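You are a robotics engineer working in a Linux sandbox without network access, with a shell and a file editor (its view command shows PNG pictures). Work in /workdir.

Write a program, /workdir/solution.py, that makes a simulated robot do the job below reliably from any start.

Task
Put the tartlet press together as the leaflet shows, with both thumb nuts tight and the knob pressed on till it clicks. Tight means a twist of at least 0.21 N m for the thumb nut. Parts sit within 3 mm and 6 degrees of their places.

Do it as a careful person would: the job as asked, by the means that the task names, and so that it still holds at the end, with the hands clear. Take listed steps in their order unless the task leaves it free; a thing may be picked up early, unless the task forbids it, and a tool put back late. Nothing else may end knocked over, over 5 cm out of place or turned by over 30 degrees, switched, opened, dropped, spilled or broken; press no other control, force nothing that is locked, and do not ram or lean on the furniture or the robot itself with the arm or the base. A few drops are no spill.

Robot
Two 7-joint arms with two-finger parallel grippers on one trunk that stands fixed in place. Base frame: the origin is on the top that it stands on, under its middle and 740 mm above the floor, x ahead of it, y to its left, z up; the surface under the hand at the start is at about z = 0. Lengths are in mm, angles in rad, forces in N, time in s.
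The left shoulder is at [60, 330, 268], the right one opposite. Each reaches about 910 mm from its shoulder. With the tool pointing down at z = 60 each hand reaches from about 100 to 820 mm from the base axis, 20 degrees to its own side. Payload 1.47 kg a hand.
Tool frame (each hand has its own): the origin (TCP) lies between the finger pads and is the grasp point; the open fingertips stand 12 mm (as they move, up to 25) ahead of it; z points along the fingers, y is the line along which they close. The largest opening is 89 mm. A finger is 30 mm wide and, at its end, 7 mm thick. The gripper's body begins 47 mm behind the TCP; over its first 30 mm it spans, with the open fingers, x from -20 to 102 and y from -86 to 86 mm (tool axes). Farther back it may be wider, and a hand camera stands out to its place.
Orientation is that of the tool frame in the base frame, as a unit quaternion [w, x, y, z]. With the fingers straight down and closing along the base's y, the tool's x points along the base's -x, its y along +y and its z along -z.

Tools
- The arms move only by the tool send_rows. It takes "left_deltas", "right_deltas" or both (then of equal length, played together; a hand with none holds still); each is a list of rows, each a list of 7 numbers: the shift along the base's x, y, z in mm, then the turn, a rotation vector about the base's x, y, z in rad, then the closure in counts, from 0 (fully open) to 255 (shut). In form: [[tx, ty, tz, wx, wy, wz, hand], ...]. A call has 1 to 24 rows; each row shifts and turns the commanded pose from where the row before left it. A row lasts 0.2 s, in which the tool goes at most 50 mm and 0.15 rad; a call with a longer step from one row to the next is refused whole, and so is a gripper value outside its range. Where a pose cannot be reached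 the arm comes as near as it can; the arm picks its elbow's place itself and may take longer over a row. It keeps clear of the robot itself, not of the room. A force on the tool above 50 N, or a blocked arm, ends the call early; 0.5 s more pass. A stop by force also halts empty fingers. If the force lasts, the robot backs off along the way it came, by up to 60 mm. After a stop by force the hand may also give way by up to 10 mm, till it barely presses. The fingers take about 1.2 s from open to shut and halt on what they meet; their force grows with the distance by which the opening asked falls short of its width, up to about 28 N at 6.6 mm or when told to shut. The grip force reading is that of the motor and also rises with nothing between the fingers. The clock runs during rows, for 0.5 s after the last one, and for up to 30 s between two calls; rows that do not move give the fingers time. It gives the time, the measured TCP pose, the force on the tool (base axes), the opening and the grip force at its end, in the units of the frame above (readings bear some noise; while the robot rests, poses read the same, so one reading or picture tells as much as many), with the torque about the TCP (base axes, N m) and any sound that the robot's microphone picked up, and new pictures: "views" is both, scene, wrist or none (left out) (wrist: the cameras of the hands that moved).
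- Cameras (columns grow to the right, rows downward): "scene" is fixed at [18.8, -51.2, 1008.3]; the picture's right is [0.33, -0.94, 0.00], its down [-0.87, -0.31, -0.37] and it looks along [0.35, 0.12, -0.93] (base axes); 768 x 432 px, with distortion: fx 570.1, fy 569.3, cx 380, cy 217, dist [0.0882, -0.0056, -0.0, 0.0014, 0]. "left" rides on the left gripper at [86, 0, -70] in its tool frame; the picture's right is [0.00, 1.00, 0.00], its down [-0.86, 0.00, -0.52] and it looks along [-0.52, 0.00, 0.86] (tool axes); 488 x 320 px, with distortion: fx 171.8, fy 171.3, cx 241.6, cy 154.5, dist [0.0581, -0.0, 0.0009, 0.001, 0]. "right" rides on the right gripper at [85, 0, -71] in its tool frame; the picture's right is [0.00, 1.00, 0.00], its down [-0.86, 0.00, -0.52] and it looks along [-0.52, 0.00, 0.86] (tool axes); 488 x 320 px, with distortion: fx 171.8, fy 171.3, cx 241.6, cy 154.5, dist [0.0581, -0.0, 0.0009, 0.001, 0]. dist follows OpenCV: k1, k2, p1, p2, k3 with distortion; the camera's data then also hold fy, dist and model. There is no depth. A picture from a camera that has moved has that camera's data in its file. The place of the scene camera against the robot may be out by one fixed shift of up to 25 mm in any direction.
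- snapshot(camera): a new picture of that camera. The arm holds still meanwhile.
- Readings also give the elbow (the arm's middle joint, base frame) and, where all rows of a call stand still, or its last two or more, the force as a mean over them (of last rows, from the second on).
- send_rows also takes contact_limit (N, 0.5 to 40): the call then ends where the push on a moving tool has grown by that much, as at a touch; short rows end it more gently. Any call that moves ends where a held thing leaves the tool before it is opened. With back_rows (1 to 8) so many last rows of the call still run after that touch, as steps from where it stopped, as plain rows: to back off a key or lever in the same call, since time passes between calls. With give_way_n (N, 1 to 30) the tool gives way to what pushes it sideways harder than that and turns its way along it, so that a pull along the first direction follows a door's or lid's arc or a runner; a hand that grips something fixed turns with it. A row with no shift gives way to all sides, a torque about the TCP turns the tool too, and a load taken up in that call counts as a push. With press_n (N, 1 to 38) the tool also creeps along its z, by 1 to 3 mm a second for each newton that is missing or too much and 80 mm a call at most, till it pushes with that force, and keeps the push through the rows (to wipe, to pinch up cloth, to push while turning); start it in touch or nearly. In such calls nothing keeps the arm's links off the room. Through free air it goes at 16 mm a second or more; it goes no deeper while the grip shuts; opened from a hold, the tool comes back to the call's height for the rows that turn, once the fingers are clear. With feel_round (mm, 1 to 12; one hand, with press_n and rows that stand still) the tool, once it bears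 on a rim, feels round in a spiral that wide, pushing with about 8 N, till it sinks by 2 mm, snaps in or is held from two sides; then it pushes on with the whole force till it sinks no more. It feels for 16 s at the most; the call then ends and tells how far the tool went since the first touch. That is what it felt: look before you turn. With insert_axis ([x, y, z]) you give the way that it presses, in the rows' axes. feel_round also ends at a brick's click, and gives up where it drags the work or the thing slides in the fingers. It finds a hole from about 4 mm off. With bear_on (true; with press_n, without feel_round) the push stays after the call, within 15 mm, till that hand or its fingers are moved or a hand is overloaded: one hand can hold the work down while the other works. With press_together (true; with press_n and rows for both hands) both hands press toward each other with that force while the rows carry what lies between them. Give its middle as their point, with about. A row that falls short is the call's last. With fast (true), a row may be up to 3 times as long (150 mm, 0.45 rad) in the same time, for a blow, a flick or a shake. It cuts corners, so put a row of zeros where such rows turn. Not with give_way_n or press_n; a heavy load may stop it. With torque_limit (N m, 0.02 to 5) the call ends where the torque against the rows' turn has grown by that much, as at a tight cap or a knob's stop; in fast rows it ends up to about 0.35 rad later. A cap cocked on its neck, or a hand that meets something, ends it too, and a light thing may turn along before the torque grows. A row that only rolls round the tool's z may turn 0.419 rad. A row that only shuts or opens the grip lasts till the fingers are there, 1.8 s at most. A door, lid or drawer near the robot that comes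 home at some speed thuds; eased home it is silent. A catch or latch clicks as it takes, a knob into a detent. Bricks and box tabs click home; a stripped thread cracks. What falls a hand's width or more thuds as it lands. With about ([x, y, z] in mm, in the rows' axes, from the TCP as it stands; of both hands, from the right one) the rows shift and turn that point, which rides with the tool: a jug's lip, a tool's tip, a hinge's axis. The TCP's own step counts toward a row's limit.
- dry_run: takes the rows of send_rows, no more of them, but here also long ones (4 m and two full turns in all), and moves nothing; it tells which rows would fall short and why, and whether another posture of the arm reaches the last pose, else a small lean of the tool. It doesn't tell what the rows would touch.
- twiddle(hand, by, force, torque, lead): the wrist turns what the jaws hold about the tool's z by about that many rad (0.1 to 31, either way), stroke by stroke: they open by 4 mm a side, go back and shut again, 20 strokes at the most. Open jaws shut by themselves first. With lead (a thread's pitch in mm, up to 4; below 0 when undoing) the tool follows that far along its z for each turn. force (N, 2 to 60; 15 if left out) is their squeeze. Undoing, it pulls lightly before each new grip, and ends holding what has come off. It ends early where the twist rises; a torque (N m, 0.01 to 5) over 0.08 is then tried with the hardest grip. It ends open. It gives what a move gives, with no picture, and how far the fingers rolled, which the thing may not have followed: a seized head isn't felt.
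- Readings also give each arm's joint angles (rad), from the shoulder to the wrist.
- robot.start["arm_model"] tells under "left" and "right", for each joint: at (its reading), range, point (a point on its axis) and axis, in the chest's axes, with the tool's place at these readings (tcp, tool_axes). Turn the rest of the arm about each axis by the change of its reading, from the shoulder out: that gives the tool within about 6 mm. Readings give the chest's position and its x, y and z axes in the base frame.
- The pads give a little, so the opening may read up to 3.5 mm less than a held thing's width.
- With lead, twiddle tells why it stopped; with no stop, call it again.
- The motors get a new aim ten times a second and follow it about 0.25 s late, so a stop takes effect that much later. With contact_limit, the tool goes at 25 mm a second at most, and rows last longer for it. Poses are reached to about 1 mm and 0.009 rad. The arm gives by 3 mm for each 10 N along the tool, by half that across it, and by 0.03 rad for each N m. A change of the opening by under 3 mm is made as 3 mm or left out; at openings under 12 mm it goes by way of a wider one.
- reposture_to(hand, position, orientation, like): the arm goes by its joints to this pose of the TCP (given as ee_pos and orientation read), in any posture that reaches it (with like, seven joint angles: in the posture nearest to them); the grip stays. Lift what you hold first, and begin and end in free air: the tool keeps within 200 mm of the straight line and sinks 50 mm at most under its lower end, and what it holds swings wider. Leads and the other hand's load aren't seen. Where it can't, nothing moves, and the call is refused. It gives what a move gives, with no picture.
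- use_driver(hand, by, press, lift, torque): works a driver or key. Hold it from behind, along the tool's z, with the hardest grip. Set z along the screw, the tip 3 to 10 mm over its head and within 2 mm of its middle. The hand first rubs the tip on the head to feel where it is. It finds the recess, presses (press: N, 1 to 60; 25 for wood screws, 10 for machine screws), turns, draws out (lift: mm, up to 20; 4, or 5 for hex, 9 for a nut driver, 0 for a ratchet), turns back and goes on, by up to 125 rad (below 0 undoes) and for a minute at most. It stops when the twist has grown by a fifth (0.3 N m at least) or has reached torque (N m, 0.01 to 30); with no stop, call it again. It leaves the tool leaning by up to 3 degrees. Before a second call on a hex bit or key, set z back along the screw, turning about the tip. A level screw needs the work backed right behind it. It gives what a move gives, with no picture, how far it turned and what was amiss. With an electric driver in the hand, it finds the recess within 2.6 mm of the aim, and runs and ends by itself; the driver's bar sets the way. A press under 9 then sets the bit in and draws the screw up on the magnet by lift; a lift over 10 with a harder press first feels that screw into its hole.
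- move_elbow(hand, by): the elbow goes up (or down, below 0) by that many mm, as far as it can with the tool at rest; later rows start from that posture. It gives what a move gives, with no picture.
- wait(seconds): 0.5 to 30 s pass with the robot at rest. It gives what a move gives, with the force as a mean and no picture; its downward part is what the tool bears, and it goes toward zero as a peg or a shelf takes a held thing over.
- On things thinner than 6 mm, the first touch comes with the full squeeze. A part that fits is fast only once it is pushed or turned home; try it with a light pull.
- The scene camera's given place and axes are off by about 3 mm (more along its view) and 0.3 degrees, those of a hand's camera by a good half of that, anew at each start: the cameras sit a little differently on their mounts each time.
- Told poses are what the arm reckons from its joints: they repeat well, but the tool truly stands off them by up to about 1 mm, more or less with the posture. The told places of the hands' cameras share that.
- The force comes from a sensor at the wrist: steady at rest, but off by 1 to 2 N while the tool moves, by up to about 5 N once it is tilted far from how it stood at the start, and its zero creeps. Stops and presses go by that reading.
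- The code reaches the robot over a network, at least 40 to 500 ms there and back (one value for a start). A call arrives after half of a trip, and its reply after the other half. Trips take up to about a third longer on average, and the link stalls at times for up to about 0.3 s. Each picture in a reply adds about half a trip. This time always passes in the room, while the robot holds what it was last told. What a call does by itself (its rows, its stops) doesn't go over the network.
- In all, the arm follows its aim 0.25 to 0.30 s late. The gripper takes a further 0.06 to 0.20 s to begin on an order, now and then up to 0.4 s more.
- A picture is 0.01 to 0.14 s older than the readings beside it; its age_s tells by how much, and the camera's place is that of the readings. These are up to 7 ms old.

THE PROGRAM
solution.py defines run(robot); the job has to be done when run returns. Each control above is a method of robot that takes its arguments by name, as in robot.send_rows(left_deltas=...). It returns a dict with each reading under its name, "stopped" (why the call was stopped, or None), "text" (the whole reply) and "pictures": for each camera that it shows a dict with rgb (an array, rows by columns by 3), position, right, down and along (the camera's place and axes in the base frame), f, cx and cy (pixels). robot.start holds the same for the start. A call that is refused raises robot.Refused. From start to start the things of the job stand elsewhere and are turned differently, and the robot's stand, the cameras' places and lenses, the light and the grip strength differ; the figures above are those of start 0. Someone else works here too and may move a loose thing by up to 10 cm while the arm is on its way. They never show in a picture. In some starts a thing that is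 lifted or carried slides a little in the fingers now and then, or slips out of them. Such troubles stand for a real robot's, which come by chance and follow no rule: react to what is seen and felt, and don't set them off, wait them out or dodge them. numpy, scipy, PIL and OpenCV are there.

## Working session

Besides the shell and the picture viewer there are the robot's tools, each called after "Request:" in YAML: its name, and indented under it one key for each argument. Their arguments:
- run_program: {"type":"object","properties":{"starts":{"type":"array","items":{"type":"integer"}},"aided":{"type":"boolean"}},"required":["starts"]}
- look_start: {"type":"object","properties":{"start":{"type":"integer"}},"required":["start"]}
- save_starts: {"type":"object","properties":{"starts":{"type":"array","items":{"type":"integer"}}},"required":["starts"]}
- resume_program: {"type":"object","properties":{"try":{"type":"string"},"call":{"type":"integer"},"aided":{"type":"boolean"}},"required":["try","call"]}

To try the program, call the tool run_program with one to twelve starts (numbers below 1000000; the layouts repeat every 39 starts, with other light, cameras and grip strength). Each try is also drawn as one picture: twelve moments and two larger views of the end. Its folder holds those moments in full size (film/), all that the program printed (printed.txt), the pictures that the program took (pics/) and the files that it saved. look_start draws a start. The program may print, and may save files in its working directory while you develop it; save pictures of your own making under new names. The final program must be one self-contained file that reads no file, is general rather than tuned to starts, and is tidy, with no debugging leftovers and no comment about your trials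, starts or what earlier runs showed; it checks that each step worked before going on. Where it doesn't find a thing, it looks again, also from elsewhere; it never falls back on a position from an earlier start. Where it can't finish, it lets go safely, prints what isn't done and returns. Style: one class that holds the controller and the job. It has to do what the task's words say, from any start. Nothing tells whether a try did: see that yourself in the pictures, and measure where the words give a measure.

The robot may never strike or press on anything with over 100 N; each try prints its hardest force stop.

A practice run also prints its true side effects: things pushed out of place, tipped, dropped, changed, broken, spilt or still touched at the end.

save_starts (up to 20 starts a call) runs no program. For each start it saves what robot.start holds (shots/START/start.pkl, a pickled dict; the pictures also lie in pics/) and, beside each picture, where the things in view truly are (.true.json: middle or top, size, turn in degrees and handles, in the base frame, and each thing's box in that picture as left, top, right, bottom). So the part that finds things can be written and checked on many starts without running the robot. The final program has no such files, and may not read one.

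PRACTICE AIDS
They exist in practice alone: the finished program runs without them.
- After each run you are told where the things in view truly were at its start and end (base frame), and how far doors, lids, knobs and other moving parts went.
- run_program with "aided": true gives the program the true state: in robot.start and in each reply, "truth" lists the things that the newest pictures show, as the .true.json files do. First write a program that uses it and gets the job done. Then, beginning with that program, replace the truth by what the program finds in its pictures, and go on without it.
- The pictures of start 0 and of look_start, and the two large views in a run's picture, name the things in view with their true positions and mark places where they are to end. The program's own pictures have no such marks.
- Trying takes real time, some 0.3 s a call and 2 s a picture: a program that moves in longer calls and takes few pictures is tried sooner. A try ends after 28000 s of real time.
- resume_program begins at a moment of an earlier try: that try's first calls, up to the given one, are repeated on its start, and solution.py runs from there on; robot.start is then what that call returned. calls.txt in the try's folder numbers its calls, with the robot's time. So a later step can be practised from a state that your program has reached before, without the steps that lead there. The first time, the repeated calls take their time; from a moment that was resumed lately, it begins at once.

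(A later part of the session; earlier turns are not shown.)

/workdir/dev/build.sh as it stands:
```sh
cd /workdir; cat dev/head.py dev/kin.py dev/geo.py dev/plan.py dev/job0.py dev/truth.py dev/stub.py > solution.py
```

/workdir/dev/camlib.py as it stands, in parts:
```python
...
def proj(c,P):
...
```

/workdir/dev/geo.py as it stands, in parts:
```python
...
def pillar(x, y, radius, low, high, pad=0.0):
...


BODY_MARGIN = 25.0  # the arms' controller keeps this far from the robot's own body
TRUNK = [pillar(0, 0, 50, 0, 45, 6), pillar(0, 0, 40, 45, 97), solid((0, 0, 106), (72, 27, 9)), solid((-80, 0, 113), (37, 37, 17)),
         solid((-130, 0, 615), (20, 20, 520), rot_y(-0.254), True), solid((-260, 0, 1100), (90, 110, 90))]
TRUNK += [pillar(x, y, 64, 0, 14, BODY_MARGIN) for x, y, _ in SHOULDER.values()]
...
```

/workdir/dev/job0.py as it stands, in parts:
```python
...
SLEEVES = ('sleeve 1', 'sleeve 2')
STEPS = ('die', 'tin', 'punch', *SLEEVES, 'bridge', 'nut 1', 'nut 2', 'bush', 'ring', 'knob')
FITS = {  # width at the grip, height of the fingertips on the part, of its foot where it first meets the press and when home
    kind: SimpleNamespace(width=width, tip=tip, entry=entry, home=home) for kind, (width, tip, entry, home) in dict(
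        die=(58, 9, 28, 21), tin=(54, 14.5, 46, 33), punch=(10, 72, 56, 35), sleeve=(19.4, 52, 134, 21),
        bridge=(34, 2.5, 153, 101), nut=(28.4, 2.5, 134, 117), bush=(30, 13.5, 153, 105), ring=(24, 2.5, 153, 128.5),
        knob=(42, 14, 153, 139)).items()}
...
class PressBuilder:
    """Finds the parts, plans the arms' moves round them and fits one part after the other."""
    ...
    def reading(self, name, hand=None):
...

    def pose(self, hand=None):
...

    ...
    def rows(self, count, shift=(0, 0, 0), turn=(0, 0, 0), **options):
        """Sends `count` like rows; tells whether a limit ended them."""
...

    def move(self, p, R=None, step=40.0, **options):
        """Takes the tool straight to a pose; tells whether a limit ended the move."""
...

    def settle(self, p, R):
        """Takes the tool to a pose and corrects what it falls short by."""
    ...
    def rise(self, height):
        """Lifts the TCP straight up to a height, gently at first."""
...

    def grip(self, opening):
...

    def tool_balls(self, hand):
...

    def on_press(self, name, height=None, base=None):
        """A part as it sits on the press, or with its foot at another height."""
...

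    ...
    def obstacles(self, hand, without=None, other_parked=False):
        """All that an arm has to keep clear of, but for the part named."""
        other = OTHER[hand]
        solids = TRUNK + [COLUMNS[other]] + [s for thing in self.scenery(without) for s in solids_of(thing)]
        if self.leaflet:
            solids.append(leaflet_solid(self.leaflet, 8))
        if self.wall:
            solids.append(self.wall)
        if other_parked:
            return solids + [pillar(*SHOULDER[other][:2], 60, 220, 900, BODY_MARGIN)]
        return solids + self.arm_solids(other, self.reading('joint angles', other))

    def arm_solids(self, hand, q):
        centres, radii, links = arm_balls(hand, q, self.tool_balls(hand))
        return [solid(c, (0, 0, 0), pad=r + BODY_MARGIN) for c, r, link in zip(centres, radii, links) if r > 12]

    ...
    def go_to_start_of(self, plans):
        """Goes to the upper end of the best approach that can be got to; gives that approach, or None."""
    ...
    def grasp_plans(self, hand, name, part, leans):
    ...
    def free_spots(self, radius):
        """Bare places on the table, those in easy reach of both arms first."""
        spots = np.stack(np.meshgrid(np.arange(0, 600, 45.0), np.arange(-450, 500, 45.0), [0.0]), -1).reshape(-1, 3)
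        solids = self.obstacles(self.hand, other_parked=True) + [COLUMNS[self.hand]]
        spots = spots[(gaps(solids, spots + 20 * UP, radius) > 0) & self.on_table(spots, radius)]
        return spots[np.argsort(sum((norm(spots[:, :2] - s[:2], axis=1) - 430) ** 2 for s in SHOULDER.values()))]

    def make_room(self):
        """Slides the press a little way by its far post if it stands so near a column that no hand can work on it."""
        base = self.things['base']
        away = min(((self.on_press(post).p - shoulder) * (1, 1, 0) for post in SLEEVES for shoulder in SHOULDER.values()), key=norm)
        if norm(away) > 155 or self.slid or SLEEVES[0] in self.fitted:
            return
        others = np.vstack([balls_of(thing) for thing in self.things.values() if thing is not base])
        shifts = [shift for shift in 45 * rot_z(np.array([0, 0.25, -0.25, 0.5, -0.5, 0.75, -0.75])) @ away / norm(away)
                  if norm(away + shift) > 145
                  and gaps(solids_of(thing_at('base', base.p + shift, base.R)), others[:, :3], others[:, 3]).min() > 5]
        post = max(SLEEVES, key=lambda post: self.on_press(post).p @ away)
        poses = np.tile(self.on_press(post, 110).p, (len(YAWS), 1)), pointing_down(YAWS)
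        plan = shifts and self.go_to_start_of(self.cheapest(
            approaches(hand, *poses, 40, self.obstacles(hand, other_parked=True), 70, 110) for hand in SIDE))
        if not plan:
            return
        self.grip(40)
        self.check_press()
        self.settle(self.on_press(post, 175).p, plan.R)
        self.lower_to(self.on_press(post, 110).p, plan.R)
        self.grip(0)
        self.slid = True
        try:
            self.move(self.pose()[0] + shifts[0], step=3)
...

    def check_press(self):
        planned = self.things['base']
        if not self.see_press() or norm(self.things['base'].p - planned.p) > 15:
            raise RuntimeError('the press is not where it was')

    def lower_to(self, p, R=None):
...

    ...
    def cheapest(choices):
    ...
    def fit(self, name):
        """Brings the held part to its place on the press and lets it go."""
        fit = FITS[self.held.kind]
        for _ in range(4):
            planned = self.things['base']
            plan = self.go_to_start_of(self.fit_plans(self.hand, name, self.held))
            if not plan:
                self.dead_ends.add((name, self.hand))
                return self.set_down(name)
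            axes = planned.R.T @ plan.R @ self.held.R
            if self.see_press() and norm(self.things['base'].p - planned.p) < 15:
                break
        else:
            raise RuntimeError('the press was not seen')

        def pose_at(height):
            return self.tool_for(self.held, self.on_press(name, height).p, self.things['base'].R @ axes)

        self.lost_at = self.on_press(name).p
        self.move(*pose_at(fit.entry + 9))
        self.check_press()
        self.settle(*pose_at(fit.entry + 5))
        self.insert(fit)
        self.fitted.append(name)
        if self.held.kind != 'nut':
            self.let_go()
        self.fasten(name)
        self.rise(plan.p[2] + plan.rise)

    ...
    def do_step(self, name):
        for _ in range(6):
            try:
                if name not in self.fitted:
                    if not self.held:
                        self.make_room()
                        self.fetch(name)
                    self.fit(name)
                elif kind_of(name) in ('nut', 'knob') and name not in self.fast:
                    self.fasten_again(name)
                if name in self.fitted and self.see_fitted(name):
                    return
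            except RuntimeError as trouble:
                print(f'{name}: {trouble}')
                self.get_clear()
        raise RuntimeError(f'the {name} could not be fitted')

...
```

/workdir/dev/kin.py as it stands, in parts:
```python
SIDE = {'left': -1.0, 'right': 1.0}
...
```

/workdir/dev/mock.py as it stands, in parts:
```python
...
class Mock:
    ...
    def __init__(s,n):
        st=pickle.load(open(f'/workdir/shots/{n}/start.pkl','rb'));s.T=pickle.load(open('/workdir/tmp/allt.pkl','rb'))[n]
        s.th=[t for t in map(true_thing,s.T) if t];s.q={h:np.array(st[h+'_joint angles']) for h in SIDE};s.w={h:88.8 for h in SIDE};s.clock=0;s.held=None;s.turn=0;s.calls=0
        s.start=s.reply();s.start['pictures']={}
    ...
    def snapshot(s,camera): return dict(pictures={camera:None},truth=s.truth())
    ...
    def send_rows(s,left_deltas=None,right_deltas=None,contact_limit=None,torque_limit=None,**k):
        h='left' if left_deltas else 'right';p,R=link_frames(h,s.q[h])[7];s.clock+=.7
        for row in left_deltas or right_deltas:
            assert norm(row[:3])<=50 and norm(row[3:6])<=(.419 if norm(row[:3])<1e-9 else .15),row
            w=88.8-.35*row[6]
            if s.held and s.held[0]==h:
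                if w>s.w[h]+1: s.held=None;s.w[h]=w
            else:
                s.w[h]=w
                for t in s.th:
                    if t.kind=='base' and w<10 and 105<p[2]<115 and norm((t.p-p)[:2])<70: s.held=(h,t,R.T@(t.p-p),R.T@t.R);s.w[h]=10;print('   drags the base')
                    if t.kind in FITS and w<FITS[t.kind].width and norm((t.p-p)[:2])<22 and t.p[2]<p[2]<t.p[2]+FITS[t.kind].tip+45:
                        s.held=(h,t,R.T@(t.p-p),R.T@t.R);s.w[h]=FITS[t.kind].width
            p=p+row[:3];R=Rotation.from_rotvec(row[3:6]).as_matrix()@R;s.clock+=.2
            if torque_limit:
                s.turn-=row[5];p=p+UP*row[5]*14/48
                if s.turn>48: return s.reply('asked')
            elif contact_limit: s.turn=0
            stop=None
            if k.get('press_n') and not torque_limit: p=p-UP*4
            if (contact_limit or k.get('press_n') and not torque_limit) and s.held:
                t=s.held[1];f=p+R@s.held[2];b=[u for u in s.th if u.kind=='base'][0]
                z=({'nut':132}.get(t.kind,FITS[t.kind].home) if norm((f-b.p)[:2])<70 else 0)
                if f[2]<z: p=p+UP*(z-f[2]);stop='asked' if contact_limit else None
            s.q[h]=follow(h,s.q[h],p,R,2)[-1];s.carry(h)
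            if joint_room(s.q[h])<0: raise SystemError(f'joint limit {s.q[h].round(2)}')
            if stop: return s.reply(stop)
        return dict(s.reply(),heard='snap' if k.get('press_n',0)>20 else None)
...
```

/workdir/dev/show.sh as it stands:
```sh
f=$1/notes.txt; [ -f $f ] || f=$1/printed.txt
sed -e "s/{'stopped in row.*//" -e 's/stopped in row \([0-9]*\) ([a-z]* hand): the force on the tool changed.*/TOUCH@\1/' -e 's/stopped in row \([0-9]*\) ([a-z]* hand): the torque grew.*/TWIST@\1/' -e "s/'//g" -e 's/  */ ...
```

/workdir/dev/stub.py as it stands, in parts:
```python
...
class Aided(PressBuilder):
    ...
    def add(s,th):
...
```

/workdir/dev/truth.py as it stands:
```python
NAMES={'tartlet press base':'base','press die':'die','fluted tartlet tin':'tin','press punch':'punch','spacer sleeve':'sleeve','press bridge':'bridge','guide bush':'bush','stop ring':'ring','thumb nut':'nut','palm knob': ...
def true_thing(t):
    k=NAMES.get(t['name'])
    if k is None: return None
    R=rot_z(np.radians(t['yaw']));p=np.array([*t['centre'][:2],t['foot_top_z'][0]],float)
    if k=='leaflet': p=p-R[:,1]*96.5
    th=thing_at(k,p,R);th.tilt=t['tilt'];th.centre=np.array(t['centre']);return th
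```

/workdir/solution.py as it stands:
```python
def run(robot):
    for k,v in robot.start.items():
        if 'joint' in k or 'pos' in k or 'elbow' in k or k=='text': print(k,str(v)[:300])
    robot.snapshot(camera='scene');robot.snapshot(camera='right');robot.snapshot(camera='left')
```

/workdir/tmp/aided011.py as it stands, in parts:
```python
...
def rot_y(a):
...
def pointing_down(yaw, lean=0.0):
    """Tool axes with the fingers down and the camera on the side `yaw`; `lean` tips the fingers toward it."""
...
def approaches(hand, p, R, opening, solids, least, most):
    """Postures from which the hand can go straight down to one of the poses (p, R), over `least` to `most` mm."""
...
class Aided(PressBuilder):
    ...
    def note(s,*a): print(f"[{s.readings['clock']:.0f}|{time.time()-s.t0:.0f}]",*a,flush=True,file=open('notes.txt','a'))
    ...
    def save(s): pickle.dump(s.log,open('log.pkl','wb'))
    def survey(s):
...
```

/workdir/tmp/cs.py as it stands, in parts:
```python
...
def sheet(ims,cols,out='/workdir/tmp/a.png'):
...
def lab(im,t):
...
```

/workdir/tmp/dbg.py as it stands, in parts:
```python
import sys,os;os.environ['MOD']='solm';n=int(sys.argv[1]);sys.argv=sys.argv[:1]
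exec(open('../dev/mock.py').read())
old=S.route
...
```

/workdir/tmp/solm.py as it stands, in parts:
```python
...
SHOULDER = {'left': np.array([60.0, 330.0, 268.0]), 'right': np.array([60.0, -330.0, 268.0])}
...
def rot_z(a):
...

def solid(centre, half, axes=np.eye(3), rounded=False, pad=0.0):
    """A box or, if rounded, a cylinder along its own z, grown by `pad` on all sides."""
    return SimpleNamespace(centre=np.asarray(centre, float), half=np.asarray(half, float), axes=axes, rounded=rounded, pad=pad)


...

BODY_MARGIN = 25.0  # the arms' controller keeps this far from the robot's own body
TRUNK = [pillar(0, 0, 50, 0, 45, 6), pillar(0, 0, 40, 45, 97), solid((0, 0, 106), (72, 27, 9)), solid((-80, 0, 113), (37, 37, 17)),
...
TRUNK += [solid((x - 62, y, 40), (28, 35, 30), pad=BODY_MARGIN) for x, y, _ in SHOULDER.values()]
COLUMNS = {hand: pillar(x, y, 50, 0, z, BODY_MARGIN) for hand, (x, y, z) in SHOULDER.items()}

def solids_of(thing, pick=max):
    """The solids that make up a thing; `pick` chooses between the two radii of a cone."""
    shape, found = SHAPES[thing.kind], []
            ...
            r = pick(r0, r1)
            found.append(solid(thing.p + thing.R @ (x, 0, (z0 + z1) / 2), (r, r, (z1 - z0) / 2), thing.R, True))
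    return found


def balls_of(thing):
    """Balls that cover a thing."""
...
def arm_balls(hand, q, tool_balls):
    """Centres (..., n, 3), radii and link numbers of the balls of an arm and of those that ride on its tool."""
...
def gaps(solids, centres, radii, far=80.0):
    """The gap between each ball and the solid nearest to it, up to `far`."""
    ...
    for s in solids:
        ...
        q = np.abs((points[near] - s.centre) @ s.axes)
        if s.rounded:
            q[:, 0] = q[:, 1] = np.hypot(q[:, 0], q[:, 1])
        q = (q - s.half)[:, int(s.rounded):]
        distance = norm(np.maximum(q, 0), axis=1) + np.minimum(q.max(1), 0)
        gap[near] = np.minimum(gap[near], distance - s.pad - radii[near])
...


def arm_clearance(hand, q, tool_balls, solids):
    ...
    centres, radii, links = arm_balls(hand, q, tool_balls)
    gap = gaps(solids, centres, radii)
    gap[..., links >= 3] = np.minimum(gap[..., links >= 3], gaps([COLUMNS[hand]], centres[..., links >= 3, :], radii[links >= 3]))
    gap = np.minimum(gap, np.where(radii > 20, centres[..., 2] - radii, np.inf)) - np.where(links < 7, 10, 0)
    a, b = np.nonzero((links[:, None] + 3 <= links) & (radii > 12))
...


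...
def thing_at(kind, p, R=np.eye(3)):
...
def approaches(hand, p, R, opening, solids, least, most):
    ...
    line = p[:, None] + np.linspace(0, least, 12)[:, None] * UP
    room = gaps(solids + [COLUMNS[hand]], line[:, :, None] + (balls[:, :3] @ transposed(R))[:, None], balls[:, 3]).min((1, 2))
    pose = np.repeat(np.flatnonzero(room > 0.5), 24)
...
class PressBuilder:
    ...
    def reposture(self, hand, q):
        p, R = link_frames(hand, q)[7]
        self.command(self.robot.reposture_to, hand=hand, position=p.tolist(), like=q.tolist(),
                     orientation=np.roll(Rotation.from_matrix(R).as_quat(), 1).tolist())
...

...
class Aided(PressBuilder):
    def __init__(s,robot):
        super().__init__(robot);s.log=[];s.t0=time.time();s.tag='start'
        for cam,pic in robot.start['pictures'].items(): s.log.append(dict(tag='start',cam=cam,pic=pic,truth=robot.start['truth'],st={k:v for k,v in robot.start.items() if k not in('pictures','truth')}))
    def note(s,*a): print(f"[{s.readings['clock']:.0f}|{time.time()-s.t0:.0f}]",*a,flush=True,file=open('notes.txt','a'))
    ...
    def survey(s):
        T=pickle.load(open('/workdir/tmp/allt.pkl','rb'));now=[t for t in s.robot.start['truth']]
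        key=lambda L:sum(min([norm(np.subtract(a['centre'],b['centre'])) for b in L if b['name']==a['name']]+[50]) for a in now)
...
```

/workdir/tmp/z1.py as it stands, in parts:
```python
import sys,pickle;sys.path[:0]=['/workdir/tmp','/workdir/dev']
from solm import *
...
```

```bash
cd /workdir; cat > tmp/d3.py <<'E'
import sys,pickle;sys.path[:0]=['/workdir/tmp','/workdir/dev']
from solm import *
from camlib import proj
from cs import sheet,lab
ims=[]
for n in(18,32,24,11,27,15,14,22,7):
    st=pickle.load(open(f'/workdir/shots/{n}/start.pkl','rb'));c=st['pictures']['scene'];im=np.ascontiguousarray(c['rgb'][:,:,::-1])
    for z in range(200,1101,100):
        P=np.array([-130-(z-615)*np.tan(.254),0,z])
        if (P-c['position'])@c['along']>50:
            q=proj(c,P).astype(int);cv2.circle(im,tuple(map(int,q)),2,(0,255,0),-1);cv2.putText(im,str(z),(int(q[0])+3,int(q[1])),0,.35,(0,255,0))
    ims.append(cv2.resize(lab(im,str(n)),None,fx=.68,fy=.68))
sheet(ims,3)
E
python tmp/d3.py; cat tmp/mast.py | head -20; ls runs/012_start18/pics
```

```text
import sys;sys.path.insert(0,'dev')
from camlib import *
from lib import *
import pickle
ims=[]
for s in(4,9,12,14,26,27,29,34):
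    c=pickle.load(open(f'shots/{s}/start.pkl','rb'))['pictures']['scene'];k=4
    im=cv2.resize(c['rgb'][:,:,::-1],None,fx=k,fy=k,interpolation=cv2.INTER_CUBIC)
    for S in TRUNK[:5]:
        a=np.linspace(0,2*np.pi,25);ring=np.c_[np.cos(a),np.sin(a)] if S.rounded else np.array([(1,1),(1,-1),(-1,-1),(-1,1),(1,1)])
        for z in(-1,1):
            P=S.centre+(np.c_[ring,ring[:,0]*0+z]*S.half)@S.axes.T
            if P[:,2].max()<500: cv2.polylines(im,[((proj(c,P)+.5)*k).astype(np.int32)],False,(0,255,0),1)
    m=proj(c,[0,0,60])*k;im=cv2.copyMakeBorder(im,400,400,400,400,0);x,y=np.clip(m,-100,None).astype(int)+400
    cr=np.zeros((560,480,3),np.uint8);q=im[y-280:y+280,x-240:x+240];cr[:q.shape[0],:q.shape[1]]=q;ims.append(cr)
cv2.imwrite('tmp/a.png',np.vstack([np.hstack(ims[:4]),np.hstack(ims[4:])]))
636_scene.json
636_scene.png
637_right.json
637_right.png
638_left.json
638_left.png
```

View /workdir/tmp/a.png

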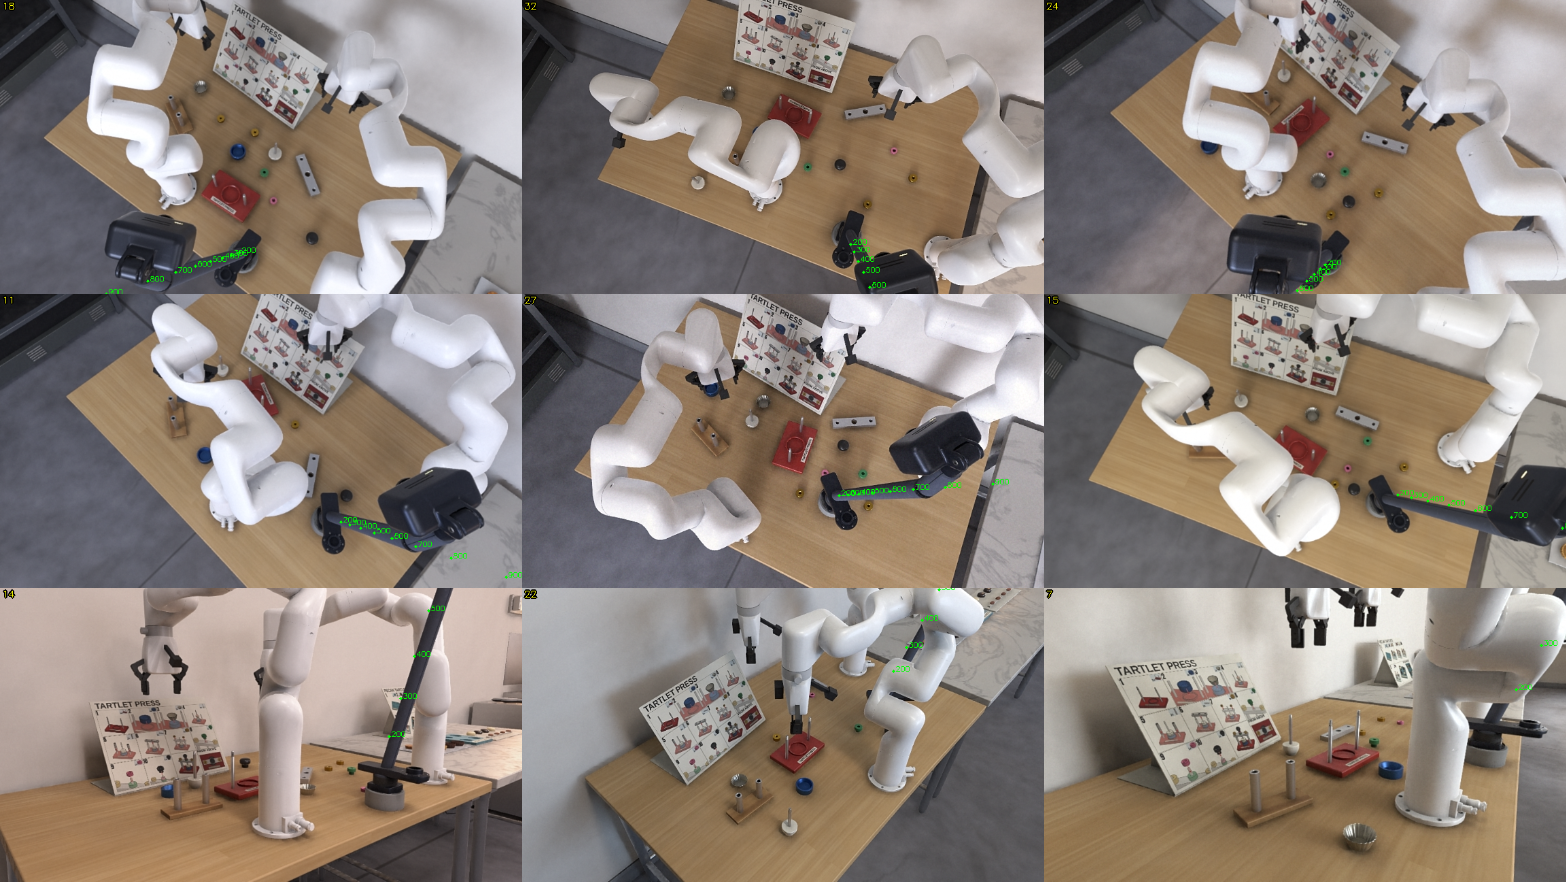

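```bash
cd /workdir; cat > tmp/d3.py <<'E'
import sys,pickle;sys.path[:0]=['/workdir/tmp','/workdir/dev']
from solm import *
from camlib import proj
from cs import sheet,lab
O={18:(262,329),32:(563,376),24:(374,328),11:(628,271),27:(641,179),15:(710,271)}
C={n:pickle.load(open(f'/workdir/shots/{n}/start.pkl','rb'))['pictures']['scene'] for n in O}
r=least_squares(lambda P:np.concatenate([proj(C[n],P)-O[n] for n in O]),[-100,0,850.]);print(r.x.round(),r.fun.round())
ims=[]
s=solid((-135,0,790),(70,62,90))
for n,c in C.items():
    im=np.ascontiguousarray(c['rgb'][:,:,::-1]);K=np.array([(x,y,z) for x in(-1,1) for y in(-1,1) for z in(-1,1)]);P=s.centre+(K*s.half)@s.axes.T
    for i in range(8):
        for j in range(i):
            if abs(K[i]-K[j]).sum()==2: cv2.polylines(im,[proj(c,np.linspace(P[i],P[j],20)).astype(np.int32)],False,(0,255,0),1)
    ims.append(cv2.resize(lab(im,str(n)),None,fx=.6,fy=.6))
sheet(ims,3)
E
python tmp/d3.py
```

```text
[-91.  19. 855.] [ -8. -21.  -1.  20.   7.  29.  20.  -0. -62.   7.  11. -18.]
```

View /workdir/tmp/a.png

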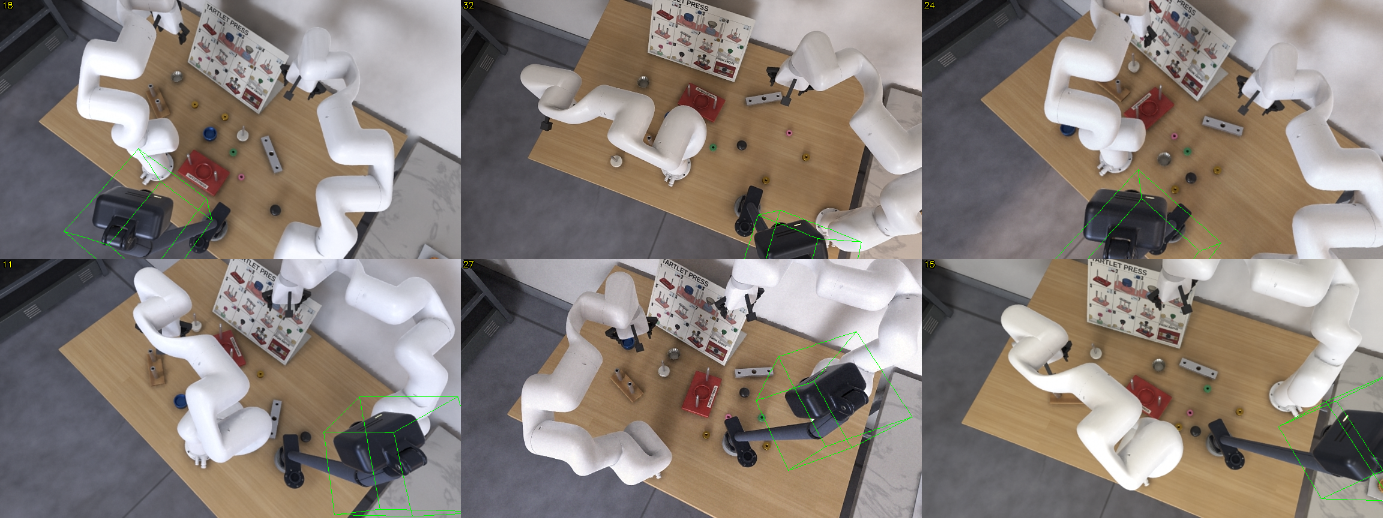

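```bash
cd /workdir; python - <<'E'
def sub(f,a,b,n=1):
    s=open(f).read();assert s.count(a)>=1,(f,a);open(f,'w').write(s.replace(a,b,n))
sub('dev/geo.py',"solid((-130, 0, 615), (20, 20, 520), rot_y(-0.254), True), solid((-260, 0, 1100), (90, 110, 90))]","solid((-78, 0, 415), (20, 20, 310), rot_y(-0.254), True, 10), pillar(-135, 0, 100, 690, 910, BODY_MARGIN)]")
j='dev/job0.py'
s=open(j).read()
a=s.index("        post = max(SLEEVES, key=lambda post");b=s.index("    def check_press")
s=s[:a]+'''        if not shifts:
            return
        post = max(SLEEVES, key=lambda post: self.on_press(post).p @ away)
        yaws = np.arctan2(shifts[0][1], shifts[0][0]) + np.add.outer((-np.pi / 2, np.pi / 2), (-0.1, 0, 0.1)).ravel()
        poses = np.tile(self.on_press(post, 100).p, (len(yaws), 1)), pointing_down(yaws)
        plan = self.go_to_start_of(self.cheapest(
            approaches(hand, *poses, 40, self.obstacles(hand, other_parked=True), 80, 120) for hand in SIDE))
        if not plan:
            return
        self.grip(40)
        self.check_press()
        self.settle(self.on_press(post, 175).p, plan.R)
        self.lower_to(self.on_press(post, 100).p, plan.R)
        self.grip(0)
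        self.slid = True
        try:
            for _ in range(5):
                self.rows(3, shifts[0] / 15)
                self.note('drag', self.pose()[0], self.reading('contact_force'), self.reading('torque'), self.reading('gripper_width'), [(t['centre'], t['yaw'], t['tilt']) for t in self.robot.snapshot(camera=self.hand)['truth'] if 'base' in t['name']])
        finally:
            self.things['base'].p += (self.pose()[0] - self.on_press(post).p) * (1, 1, 0)
            self.grip(40)
        self.rise(plan.p[2] + plan.rise)
        self.check_press()

'''+s[b:]
open(j,'w').write(s)
E
sh dev/build.sh; cat >> solution.py <<'E'
def run(robot):
    b=Aided(robot);b.survey()
    try:
        for name in STEPS[:3]:
            b.make_room()
            if b.slid: break
            b.do_step(name)
    finally: b.save()
E
```

```text
(no output)
```

Request:
run_program:
  starts: [29,21,18]
  aided: true

```text
start 29: the program crashed; ended at 99 s after 90 calls; force stops 0; side effects: none; picture: runs/013_start29/film.png
truly, at the start (base frame, mm): tartlet press base middle [221.0, 322.0, 67.0], turned 12.0 degrees; press die middle [379.0, 324.0, 12.0], turned 154.0 degrees; fluted tartlet tin middle [383.0, 491.0, 11.0], turned -158.0 degrees; press punch middle [344.0, 202.0, 58.0], turned -87.0 degrees; spacer sleeve middle [210.0, 604.0, 52.0], turned -79.0 degrees; spacer sleeve middle [224.0, 525.0, 52.0], turned -79.0 degrees; press bridge middle [340.0, -85.0, 8.0], turned 171.0 degrees; guide bush middle [251.0, 123.0, 12.0], turned 141.0 degrees; stop ring middle [324.0, 108.0, 5.0], turned 154.0 degrees; thumb nut middle [386.0, 93.0, 7.0], turned -179.0 degrees; thumb nut middle [153.0, 167.0, 7.0], turned -157.0 degrees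; palm knob middle [99.0, 42.0, 18.0], turned -61.0 degrees; peg rack middle [217.0, 565.0, 17.0], turned -79.0 degrees; leaflet middle [648.0, 307.0, 133.0], turned -88.0 degrees
truly, at the end (base frame, mm): tartlet press base middle [257.0, 335.0, 67.0], turned -6.0 degrees; press die middle [257.0, 335.0, 33.0], turned -33.0 degrees; fluted tartlet tin middle [383.0, 491.0, 11.0], turned -158.0 degrees; press punch middle [344.0, 202.0, 58.0], turned -87.0 degrees; spacer sleeve middle [210.0, 604.0, 52.0], turned -79.0 degrees; spacer sleeve middle [224.0, 525.0, 52.0], turned -79.0 degrees; press bridge middle [340.0, -85.0, 8.0], turned 171.0 degrees; guide bush middle [251.0, 123.0, 12.0], turned 141.0 degrees; stop ring middle [324.0, 108.0, 5.0], turned 154.0 degrees; thumb nut middle [386.0, 93.0, 7.0], turned -179.0 degrees; thumb nut middle [153.0, 167.0, 7.0], turned -157.0 degrees; palm knob middle [99.0, 42.0, 18.0], turned -61.0 degrees; peg rack middle [217.0, 565.0, 17.0], turned -79.0 degrees; leaflet middle [648.0, 307.0, 133.0], turned -88.0 degrees
Traceback (most recent call last):
  File "solution.py", line 982, in run
    b.make_room()
    ~~~~~~~~~~~^^
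  File "solution.py", line 690, in make_room
    self.check_press()
    ~~~~~~~~~~~~~~~~^^
  File "solution.py", line 695, in check_press
    raise RuntimeError('the press is not where it was')
RuntimeError: the press is not where it was

start 21: the program ran to its end; ended at 70 s after 55 calls; force stops 0; side effects: none; picture: runs/013_start21/film.png
truly, at the start (base frame, mm): tartlet press base middle [237.0, 281.0, 67.0], turned 175.0 degrees; press die middle [211.0, 487.0, 12.0], turned -60.0 degrees; fluted tartlet tin middle [-53.0, 581.0, 11.0], turned -164.0 degrees; press punch middle [308.0, 533.0, 58.0], turned 108.0 degrees; press bridge middle [195.0, 18.0, 8.0], turned -79.0 degrees; guide bush middle [406.0, 98.0, 12.0], turned -108.0 degrees; stop ring middle [225.0, -111.0, 5.0], turned -105.0 degrees; thumb nut middle [279.0, 165.0, 7.0], turned 176.0 degrees; thumb nut middle [96.0, 113.0, 7.0], turned 154.0 degrees; palm knob middle [35.0, 119.0, 18.0], turned 71.0 degrees; leaflet middle [504.0, 438.0, 133.0], turned -87.0 degrees
truly, at the end (base frame, mm): tartlet press base middle [268.0, 278.0, 67.0], turned 166.0 degrees; press die middle [211.0, 487.0, 12.0], turned -60.0 degrees; fluted tartlet tin middle [-53.0, 581.0, 11.0], turned -164.0 degrees; press punch middle [308.0, 533.0, 58.0], turned 108.0 degrees; spacer sleeve middle [161.0, 667.0, 52.0], turned -80.0 degrees; spacer sleeve middle [175.0, 588.0, 52.0], turned -80.0 degrees; press bridge middle [195.0, 18.0, 8.0], turned -79.0 degrees; guide bush middle [406.0, 98.0, 12.0], turned -108.0 degrees; stop ring middle [225.0, -111.0, 5.0], turned -105.0 degrees; thumb nut middle [279.0, 165.0, 7.0], turned 176.0 degrees; thumb nut middle [96.0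, 113.0, 7.0], turned 154.0 degrees; palm knob middle [35.0, 119.0, 18.0], turned 71.0 degrees; leaflet middle [504.0, 438.0, 133.0], turned -87.0 degrees

start 18: the program crashed; ended at 80 s after 55 calls; force stops 0; side effects: none; picture: runs/013_start18/film.png
truly, at the start (base frame, mm): tartlet press base middle [144.0, 160.0, 67.0], turned -88.0 degrees; press die middle [292.0, 240.0, 12.0], turned 4.0 degrees; fluted tartlet tin middle [428.0, 529.0, 11.0], turned 149.0 degrees; press punch middle [362.0, 121.0, 58.0], turned -41.0 degrees; spacer sleeve middle [298.0, 552.0, 52.0], turned -118.0 degrees; spacer sleeve middle [260.0, 481.0, 52.0], turned -118.0 degrees; press bridge middle [368.0, -18.0, 8.0], turned -126.0 degrees; guide bush middle [281.0, 112.0, 12.0], turned 103.0 degrees; stop ring middle [217.0, 27.0, 5.0], turned 71.0 degrees; thumb nut middle [394.0, 236.0, 7.0], turned -130.0 degrees; thumb nut middle [366.0, 379.0, 7.0], turned -66.0 degrees; palm knob middle [183.0, -154.0, 18.0], turned -33.0 degrees; leaflet middle [604.0, 328.0, 133.0], turned -94.0 degrees; peg rack middle [279.0, 517.0, 17.0], turned -118.0 degrees
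truly, at the end (base frame, mm): tartlet press base middle [164.0, 142.0, 67.0], turned -73.0 degrees; press die middle [292.0, 240.0, 12.0], turned 4.0 degrees; fluted tartlet tin middle [428.0, 529.0, 11.0], turned 149.0 degrees; press punch middle [362.0, 121.0, 58.0], turned -41.0 degrees; spacer sleeve middle [298.0, 552.0, 52.0], turned -118.0 degrees; spacer sleeve middle [260.0, 481.0, 52.0], turned -118.0 degrees; press bridge middle [368.0, -18.0, 8.0], turned -126.0 degrees; guide bush middle [281.0, 112.0, 12.0], turned 103.0 degrees; stop ring middle [217.0, 27.0, 5.0], turned 71.0 degrees; thumb nut middle [366.0, 379.0, 7.0], turned -66.0 degrees
Traceback (most recent call last):
  File "solution.py", line 982, in run
    b.make_room()
    ~~~~~~~~~~~^^
  File "solution.py", line 690, in make_room
    self.check_press()
    ~~~~~~~~~~~~~~~~^^
  File "solution.py", line 695, in check_press
    raise RuntimeError('the press is not where it was')
RuntimeError: the press is not where it was
```

```bash
cd /workdir; for s in 29 21 18; do sh dev/show.sh runs/013_start$s | tail -9; done
```

```text
[76|74] FITTED die [(die, [0.0, 0.0, 21.0], 0)]
[78|75] plan left [282. 335. 100.] yaw -1.78 lean 0.0 q [ 1.4 -0.41 -1.17 2.61 2.59 -0.78 2.04] rise 120 cost 2.4
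[86|82] {cl: 4} [281.1 335.2 99.3] F [-0.2 0. 0.2] T [ 0. -0.03 0.01] w 40.0 
[89|86] drag [283.6 335.6 99.5] [-16.9 3.7 6.1] [-0.13 -0.04 -0.06] 10.0 [([223.0, 324.0, 67.0], 11.0, 0)]
[91|88] drag [292.8 333.2 99.2] [-14.6 3.5 2.7] [-0.07 -0.08 0. ] 10.0 [([231.0, 326.0, 67.0], 7.0, 0)]
[92|91] drag [301.8 332. 99. ] [-13.2 5.3 1. ] [ 0.13 -0.06 0.07] 10.0 [([240.0, 329.0, 67.0], 2.0, 0)]
[94|93] drag [310.3 330.5 99.2] [-13.9 6. 2.3] [-0.1 -0.01 -0.09] 10.0 [([248.0, 332.0, 67.0], -2.0, 0)]
[95|96] drag [319.2 328.9 99. ] [-13.7 6.4 1.7] [-0.12 -0.05 -0.04] 10.0 [([257.0, 335.0, 67.0], -6.0, 0)]
[99|99] BASE MOVED [257. 335. 0.] [258.55484875 316.00947517 0. ]
[40|33] things [base, bridge, bush, die, knob, nut 1, nut 2, punch, rack, ring, sleeve 1, sleeve 2, tin]
[49|39] plan right [299. 276. 100.] yaw 1.21 lean 0.0 q [ 0.98 0.78 0.32 1.33 -0.25 1.08 0.12] rise 120 cost 1.3
[58|45] {cl: 4} [298.9 275. 100. ] F [ 0. 0.2 -0.1] T [-0.03 -0.01 0.01] w 40.4 
[60|49] drag [298.9 275. 99.9] [-8.3 5.1 -0.2] [0.05 0.09 0.03] 10.0 [([237.0, 281.0, 67.0], 175.0, 0)]
[62|51] drag [303.6 273. 100.1] [-14.4 3.9 4.9] [0.06 0.14 0.03] 10.0 [([242.0, 281.0, 67.0], 172.0, 0)]
[63|53] drag [312.4 269.6 99.9] [-13.3 4. 1.3] [-0.08 -0.28 -0.06] 10.0 [([251.0, 281.0, 67.0], 169.0, 0)]
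[65|55] drag [321.4 266. 100. ] [-11.6 4.1 -0.3] [-0.01 0.09 -0.05] 10.0 [([260.0, 279.0, 67.0], 168.0, 0)]
[66|57] drag [328.6 263.7 99.9] [-12.2 5. 0. ] [-0.06 0.1 -0.12] 10.0 [([268.0, 278.0, 67.0], 166.0, 0)]
[70|61] BASE MOVED [268. 278. 0.] [266.83592872 269.10365605 0. ]
[44|36] things [base, bridge, bush, die, knob, nut 1, nut 2, punch, rack, ring, sleeve 1, sleeve 2, tin]
[55|43] plan right [146. 98. 100.] yaw 1.15 lean 0.0 q [ 0.43 0.15 0.94 2.34 -0.18 0.72 0.36] rise 120 cost 0.8
[65|50] {cl: 4} [146.1 97.8 99.7] F [-0.1 -0.2 -0.1] T [ 0.02 0. -0.01] w 40.5 
[68|54] drag [150.3 95.9 99.5] [-7. 4.2 -0.1] [0.03 0.16 0. ] 9.9 [([146.0, 158.0, 67.0], -86.0, 0)]
[70|56] drag [157.2 93.2 99.5] [-8.8 7.3 0.3] [-0.13 -0.02 0.02] 9.9 [([150.0, 155.0, 67.0], -83.0, 0)]
[72|58] drag [166. 89.5 99.4] [-8.3 5. -0.2] [0.05 0.12 0.03] 9.9 [([154.0, 151.0, 67.0], -79.0, 0)]
[74|60] drag [172.7 86.2 99.4] [-9.2 6. -0.2] [0.06 0.08 0.05] 9.9 [([158.0, 147.0, 67.0], -76.0, 0)]
[75|62] drag [181.7 81.7 99.3] [-8.6 3.8 0. ] [0.11 0.13 0.05] 9.9 [([164.0, 142.0, 67.0], -73.0, 0)]
[79|66] BASE MOVED [164. 142. 0.] [179.5362312 143.66223128 0. ]
```

```bash
cd /workdir; python - <<'E'
def sub(f,a,b,n=1):
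    s=open(f).read();assert s.count(a)>=1,(f,a);open(f,'w').write(s.replace(a,b,n))
j='dev/job0.py'
s=open(j).read()
a=s.index("    def make_room");b=s.index("    def check_press")
s=s[:a]+'''    def make_room(self):
        """Slides the press a little, by the die in its seat, if a post is too near a column for a hand to work there."""
        base, start = self.things['base'], self.pose()[0]
        away = min(((self.on_press(post).p - shoulder) * (1, 1, 0) for post in SLEEVES for shoulder in SHOULDER.values()), key=norm)
        if norm(away) > 155 or self.slid:
            return
        others = np.vstack([balls_of(thing) for thing in self.things.values() if thing is not base])
        for shift in 46 * rot_z(np.array([0, 0.25, -0.25, 0.5, -0.5, 0.75, -0.75])) @ away / norm(away):
            if gaps(solids_of(thing_at('base', base.p + shift, base.R)), others[:, :3], others[:, 3]).min() > 4:
                self.slid = True
                for _ in range(2):
                    self.move(start + shift, step=3)
                base.p += (self.pose()[0] - start) * (1, 1, 0)
                return

'''+s[b:]
open(j,'w').write(s)
sub(j,"                        self.make_room()\n","")
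sub(j,"        self.fitted.append(name)\n        if self.held.kind != 'nut':","        self.fitted.append(name)\n        if name == 'die':\n            self.make_room()\n        if self.held.kind != 'nut':")
sub('dev/mock.py',"                    if t.kind=='base' and w<10 and 105<p[2]<115 and norm((t.p-p)[:2])<70: s.held=(h,t,R.T@(t.p-p),R.T@t.R);s.w[h]=10;print('   drags the base')\n","")
sub('dev/mock.py',"            p=p+row[:3];R=","            b=[u for u in s.th if u.kind=='base'][0]\n            if s.held and s.held[1].kind=='die' and s.held[1].p[2]<23 and norm((s.held[1].p-b.p)[:2])<5: b.p=b.p+np.r_[row[:2],0]\n            p=p+row[:3];R=")
E
sh dev/build.sh; cp solution.py tmp/solm.py; cd tmp; cat > d2.py <<'E'
import sys,pickle;sys.path[:0]=['/workdir/tmp']
from solm import *
T=pickle.load(open('allt.pkl','rb'))
class Rb: start={}
b=PressBuilder(Rb);th=[t for t in map(true_thing,T[8]) if t];b.things={t.kind+str(i)*(t.kind in('nut','sleeve')):t for i,t in enumerate(th) if t.kind not in('leaflet','die')}
for p in((153,266),(152,275),(152,290)):
  b.things['tin'].p[:2]=p
  for lean in(0,-.3,-.45,-.6,-.75,-.9,-1.05,.3,.6):
    r=[]
    for h in SIDE:
        P=b.grasp_plans(h,'tin',b.things['tin'],[lean]);r.append((len(P),float(round(min([p.cost for p in P],default=99),1))))
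    if r[0][0]+r[1][0]: print(p,lean,r)
E
python d2.py; (MOD=solm python ../dev/mock.py 29 21 > m1.txt 2>&1 &); MOD=solm python ../dev/mock.py 18 0; sleep 10; cat m1.txt
```

```text
(153, 266) -0.3 [(8, 5.6), (0, 99.0)]
(153, 266) -0.45 [(12, 3.6), (9, 2.7)]
(153, 266) -0.6 [(50, 2.5), (35, 2.3)]
(152, 275) -0.6 [(27, 3.1), (11, 2.7)]
(152, 290) -0.45 [(7, 5.6), (0, 99.0)]
(152, 290) -0.6 [(52, 3.1), (21, 2.6)]
==== layout 18
   plan left [260. 481.  89.] yaw 1.57 lean 0.0 rise 190 cost 5.1
   plan left [366. 379.  27.] yaw -0.79 lean 0.0 rise 190 cost 5.8
   plan left [217.  22.  32.] yaw -1.57 lean -0.6 rise 190 cost 0.5
   plan left [314.  -5.  32.] yaw -1.83 lean -0.6 rise 150 cost -0.5
   clock 751 calls 418 cpu 15
==== layout 0
   clock 590 calls 319 cpu 14
==== layout 29
   plan left [224. 525.  89.] yaw 0.79 lean 0.0 rise 190 cost 5.6
   plan left [153. 167.  27.] yaw -0.26 lean 0.0 rise 190 cost 7.5
   plan left [205. 300. 144.] yaw 1.83 lean 0.0 rise 35 cost 5.7
   plan right [103.  44.  39.] yaw 0.52 lean -0.6 rise 190 cost -0.6
   plan right [319.  -1.  39.] yaw -0.26 lean -0.6 rise 150 cost -0.8
   clock 675 calls 389 cpu 13
==== layout 21
   clock 553 calls 308 cpu 12
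```

```bash
cd /workdir; cat > tmp/sl.py <<'E'
import sys,pickle,glob;sys.path[:0]=['/workdir/tmp']
from solm import *
H={'die':24,'tin':22,'punch':117,'sleeve':80,'bridge':16,'nut':14,'bush':24,'ring':10.5,'knob':35}
for f in sorted(glob.glob('runs/0[01][178]*/log.pkl')):
    L=pickle.load(open(f,'rb'));base=None;out=[]
    for e in L:
        if not e.get('held'): 
            if out and max(norm(o[:3]) for o in out)>1.8 or any(o[3]>1 for o in out): print(f[5:16],k,[np.round(o,1).tolist() for o in out])
            out=[];base=None;continue
        h=e['cam'];p=np.array(e['st'][h+'_ee_pos']);w,x,y,z=e['st'][h+'_orientation'];R=Rotation.from_quat([x,y,z,w]).as_matrix();k=e['held']['kind']
        th=[t for t in map(true_thing,e['truth']) if t and t.kind==k and norm(t.centre-p)<70]
        if not th: continue
        t=min(th,key=lambda t:norm(t.centre-p));m=R.T@(t.centre-p)
        if base is None: base=m
        else: out.append(np.r_[m-base,t.tilt])
E
python tmp/sl.py | cut -c1-170
```

```text
007_start22 die [[1.0, 0.6, -0.1, 0.0], [1.2, 0.6, 0.7, 0.0], [1.4, 1.3, -0.1, 0.0], [0.8, 0.9, 0.5, 1.0], [0.7, 1.0, 0.3, 0.0], [0.0, 1.0, -0.2, 0.0], [1.1, 0.8, -0.1, 0
007_start22 tin [[-1.9, -0.9, 0.7, 0.0], [-1.5, -0.7, -0.6, 0.0]]
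007_start22 punch [[-1.6, 0.1, -1.3, 0.0], [-0.3, 0.0, -0.5, 0.0]]
007_start22 sleeve [[0.4, -0.3, 0.3, 0.0], [0.4, -0.6, 0.5, 1.0], [0.6, -0.9, -0.2, 0.0], [0.4, -0.6, 0.2, 0.0], [0.8, -0.7, 0.1, 0.0], [0.8, -1.7, -0.7, 0.0], [0.7, -0.5
007_start22 bridge [[-0.1, -1.5, 4.2, 0.0], [-0.5, -1.8, 3.9, 0.0]]
007_start22 nut [[-1.6, 0.4, 0.6, 0.0], [-2.0, 0.6, 0.2, 0.0]]
007_start22 nut [[-2.5, 1.6, -0.3, 0.0], [-2.7, 1.7, 0.5, 1.0]]
007_start22 bush [[1.2, -0.5, -0.1, 1.0], [0.9, -1.2, 0.6, 0.0], [1.1, -0.5, -0.5, 0.0], [1.4, -1.0, 0.7, 0.0], [1.7, -1.2, 0.3, 0.0], [1.1, -1.3, 0.4, 0.0], [1.3, -0.8, 
007_start22 ring [[0.5, -0.7, 0.2, 0.0], [1.1, -0.8, -1.4, 0.0]]
007_start4/ die [[-0.6, 0.4, 0.0, 1.0], [-0.7, 0.7, 0.1, 1.0], [-0.8, 0.9, 0.2, 1.0], [-1.7, 0.6, 0.2, 0.0], [-1.5, -0.1, -0.1, 0.0], [-1.2, 0.0, -0.7, 0.0], [-0.7, 0.5, 
007_start4/ sleeve [[-0.0, 0.3, 0.1, 0.0], [-1.0, 0.3, 0.3, 0.0], [-2.1, -0.1, 0.4, 0.0], [-1.9, 0.5, -0.4, 0.0]]
007_start4/ sleeve [[-1.5, -0.1, 1.9, 4.0], [-0.8, 0.4, 2.0, 4.0], [-0.5, -0.3, 1.6, 0.0], [0.1, -0.1, 2.3, 0.0]]
008_start12 bridge [[-0.0, -0.2, 4.3, 0.0], [0.2, -0.4, 3.9, 0.0]]
008_start26 tin [[-0.0, -0.1, -1.0, 3.0], [0.2, -0.1, -0.7, 3.0]]
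008_start7/ die [[-1.1, 0.9, -0.3, 0.0], [-1.6, 1.5, 0.1, 0.0]]
008_start7/ tin [[0.5, -1.6, 0.4, 0.0], [-0.0, -1.9, 0.5, 0.0]]
008_start7/ knob [[-0.7, -0.5, 4.1, 1.0], [-1.1, -0.2, 3.0, 0.0]]
008_start9/ nut [[1.1, 1.4, -0.8, 0.0], [1.2, 0.7, -0.0, 1.0]]
011_start13 sleeve [[1.8, -0.6, 0.7, 0.0], [0.8, 0.2, 1.0, 0.0]]
011_start13 bridge [[2.0, 1.0, -0.3, 1.0], [1.0, 1.4, -0.1, 1.0]]
011_start13 knob [[0.8, -2.0, 1.1, 0.0], [1.3, -1.8, 0.3, 0.0]]
011_start18 sleeve [[1.0, -0.6, -0.1, 0.0], [1.7, 1.1, 0.2, 1.0]]
011_start26 sleeve [[-0.3, 0.3, 1.7, 0.0], [0.5, 0.4, 3.1, 0.0]]
011_start29 punch [[0.7, -0.7, -1.6, 0.0], [-0.6, -0.1, -0.7, 0.0]]
011_start30 bridge [[0.2, -0.0, 0.1, 1.0], [-0.3, -0.5, 4.3, 0.0]]
```

```bash
cd /workdir; python - <<'E'
def sub(f,a,b,n=1):
    s=open(f).read();assert s.count(a)>=1,(f,a);open(f,'w').write(s.replace(a,b,n))
g='dev/geo.py'
s=open(g).read()
a=s.index("def solid(");b=s.index("BODY_MARGIN = ")
s=s[:a]+'''def solid(centre, half, axes=np.eye(3), rounded=0, pad=0.0, below=False):
    """A box or, with two or three of its axes rounded, a cylinder or a ball.

    The arms keep `pad` away from it; one that lies `below` the shoulders counts only from the elbow on."""
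    return SimpleNamespace(centre=np.asarray(centre, float), half=np.asarray(half, float), axes=axes, rounded=rounded,
                           pad=pad, below=below)


def pillar(x, y, radius, low, high, pad=0.0, below=False):
    return solid((x, y, (low + high) / 2), (radius, radius, (high - low) / 2), rounded=2, pad=pad, below=below)


'''+s[b:]
open(g,'w').write(s)
sub(g,"rot_y(-0.254), True, 10)","rot_y(-0.254), 2, 10)")
sub(g,"thing.R, True))","thing.R, 2))")
sub(g,"COLUMNS = {hand: pillar(x, y, 50, 0, z, BODY_MARGIN) for hand, (x, y, z) in SHOULDER.items()}","TRUNK += [pillar(x, y, 50, 0, z, BODY_MARGIN, below=True) for x, y, z in SHOULDER.values()]")
sub(g,'''        if s.rounded:
            q[:, 0] = q[:, 1] = np.hypot(q[:, 0], q[:, 1])
        q = (q - s.half)[:, int(s.rounded):]
''','''        q[:, :s.rounded] = norm(q[:, :s.rounded], axis=1, keepdims=True)
        q = (q - s.half)[:, max(s.rounded - 1, 0):]
''')
sub(g,'''    gap = gaps(solids, centres, radii)
    gap[..., links >= 3] = np.minimum(gap[..., links >= 3], gaps([COLUMNS[hand]], centres[..., links >= 3, :], radii[links >= 3]))
''','''    gap, outer = gaps([s for s in solids if not s.below], centres, radii), links >= 3
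    gap[..., outer] = np.minimum(gap[..., outer], gaps([s for s in solids if s.below], centres[..., outer, :], radii[outer]))
''')
sub('dev/plan.py',"gaps(solids + [COLUMNS[hand]], ","gaps(solids, ")
j='dev/job0.py'
sub(j,"TRUNK + [COLUMNS[other]] + [","TRUNK + [")
sub(j," + [COLUMNS[self.hand]]","")
sub(j,"solid(c, (0, 0, 0), pad=r + BODY_MARGIN) for c, r, link in zip(centres, radii, links) if r > 12]","solid(c, (r, r, r), rounded=3, pad=BODY_MARGIN) for c, r in zip(centres, radii) if r > 12]")
sub(j,"centres, radii, links = arm_balls(hand, q, self.tool_balls(hand))","centres, radii, _ = arm_balls(hand, q, self.tool_balls(hand))")
E
cat > tmp/data.py <<'E'
import sys,pickle,glob;sys.path[:0]=['/workdir/tmp','/workdir/dev','/workdir']
import numpy as np,cv2
from scipy.spatial.transform import Rotation
from cs import sheet,lab
def runs(pat='0[01][178]*'):
    for f in sorted(glob.glob(f'/workdir/runs/{pat}/log.pkl')): yield f.split('/')[-2],pickle.load(open(f,'rb'))
def tool(e,h=None):
    h=h or e['cam'];w,x,y,z=e['st'][h+'_orientation'];return np.array(e['st'][h+'_ee_pos']),Rotation.from_quat([x,y,z,w]).as_matrix()
E
sh dev/build.sh; cp solution.py tmp/solm.py; cat > tmp/d4.py <<'E'
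from data import *
from solm import *
from camlib import proj,rect
# side-on rectified close-ups of each part while held (plane through its axis, facing the camera)
ims=[];done=set()
for name,L in runs('011_start1[37]'):
    for e in L:
        if e['tag'].startswith('pick'):
            k=e['tag'].split()[1];p,R=tool(e);th=[t for t in map(true_thing,e['truth']) if t and t.kind==k];t=min(th,key=lambda t:norm(t.p-p))
            d=(p-t.p)[2]-FITS[k].tip-22
            if 30<d<60 and k not in done:
                done.add(k);c=e['pic'];q=proj(c,t.centre).astype(int);w=dict(punch=90,sleeve=80,bridge=90).get(k,45)
                im=cv2.copyMakeBorder(c['rgb'][:,:,::-1],100,100,100,100,0)[q[1]+100-w:q[1]+100+w,q[0]+100-w:q[0]+100+w]
                ims.append(lab(cv2.resize(im,(300,300),interpolation=cv2.INTER_CUBIC),k))
    break
e=[e for e in L if e['tag']=='press die'][0];ims.append(cv2.resize(e['pic']['rgb'][:,84:404,::-1],(300,300)))
sheet(ims,5)
E
cd tmp; python d4.py
```

```text
(no output)
```

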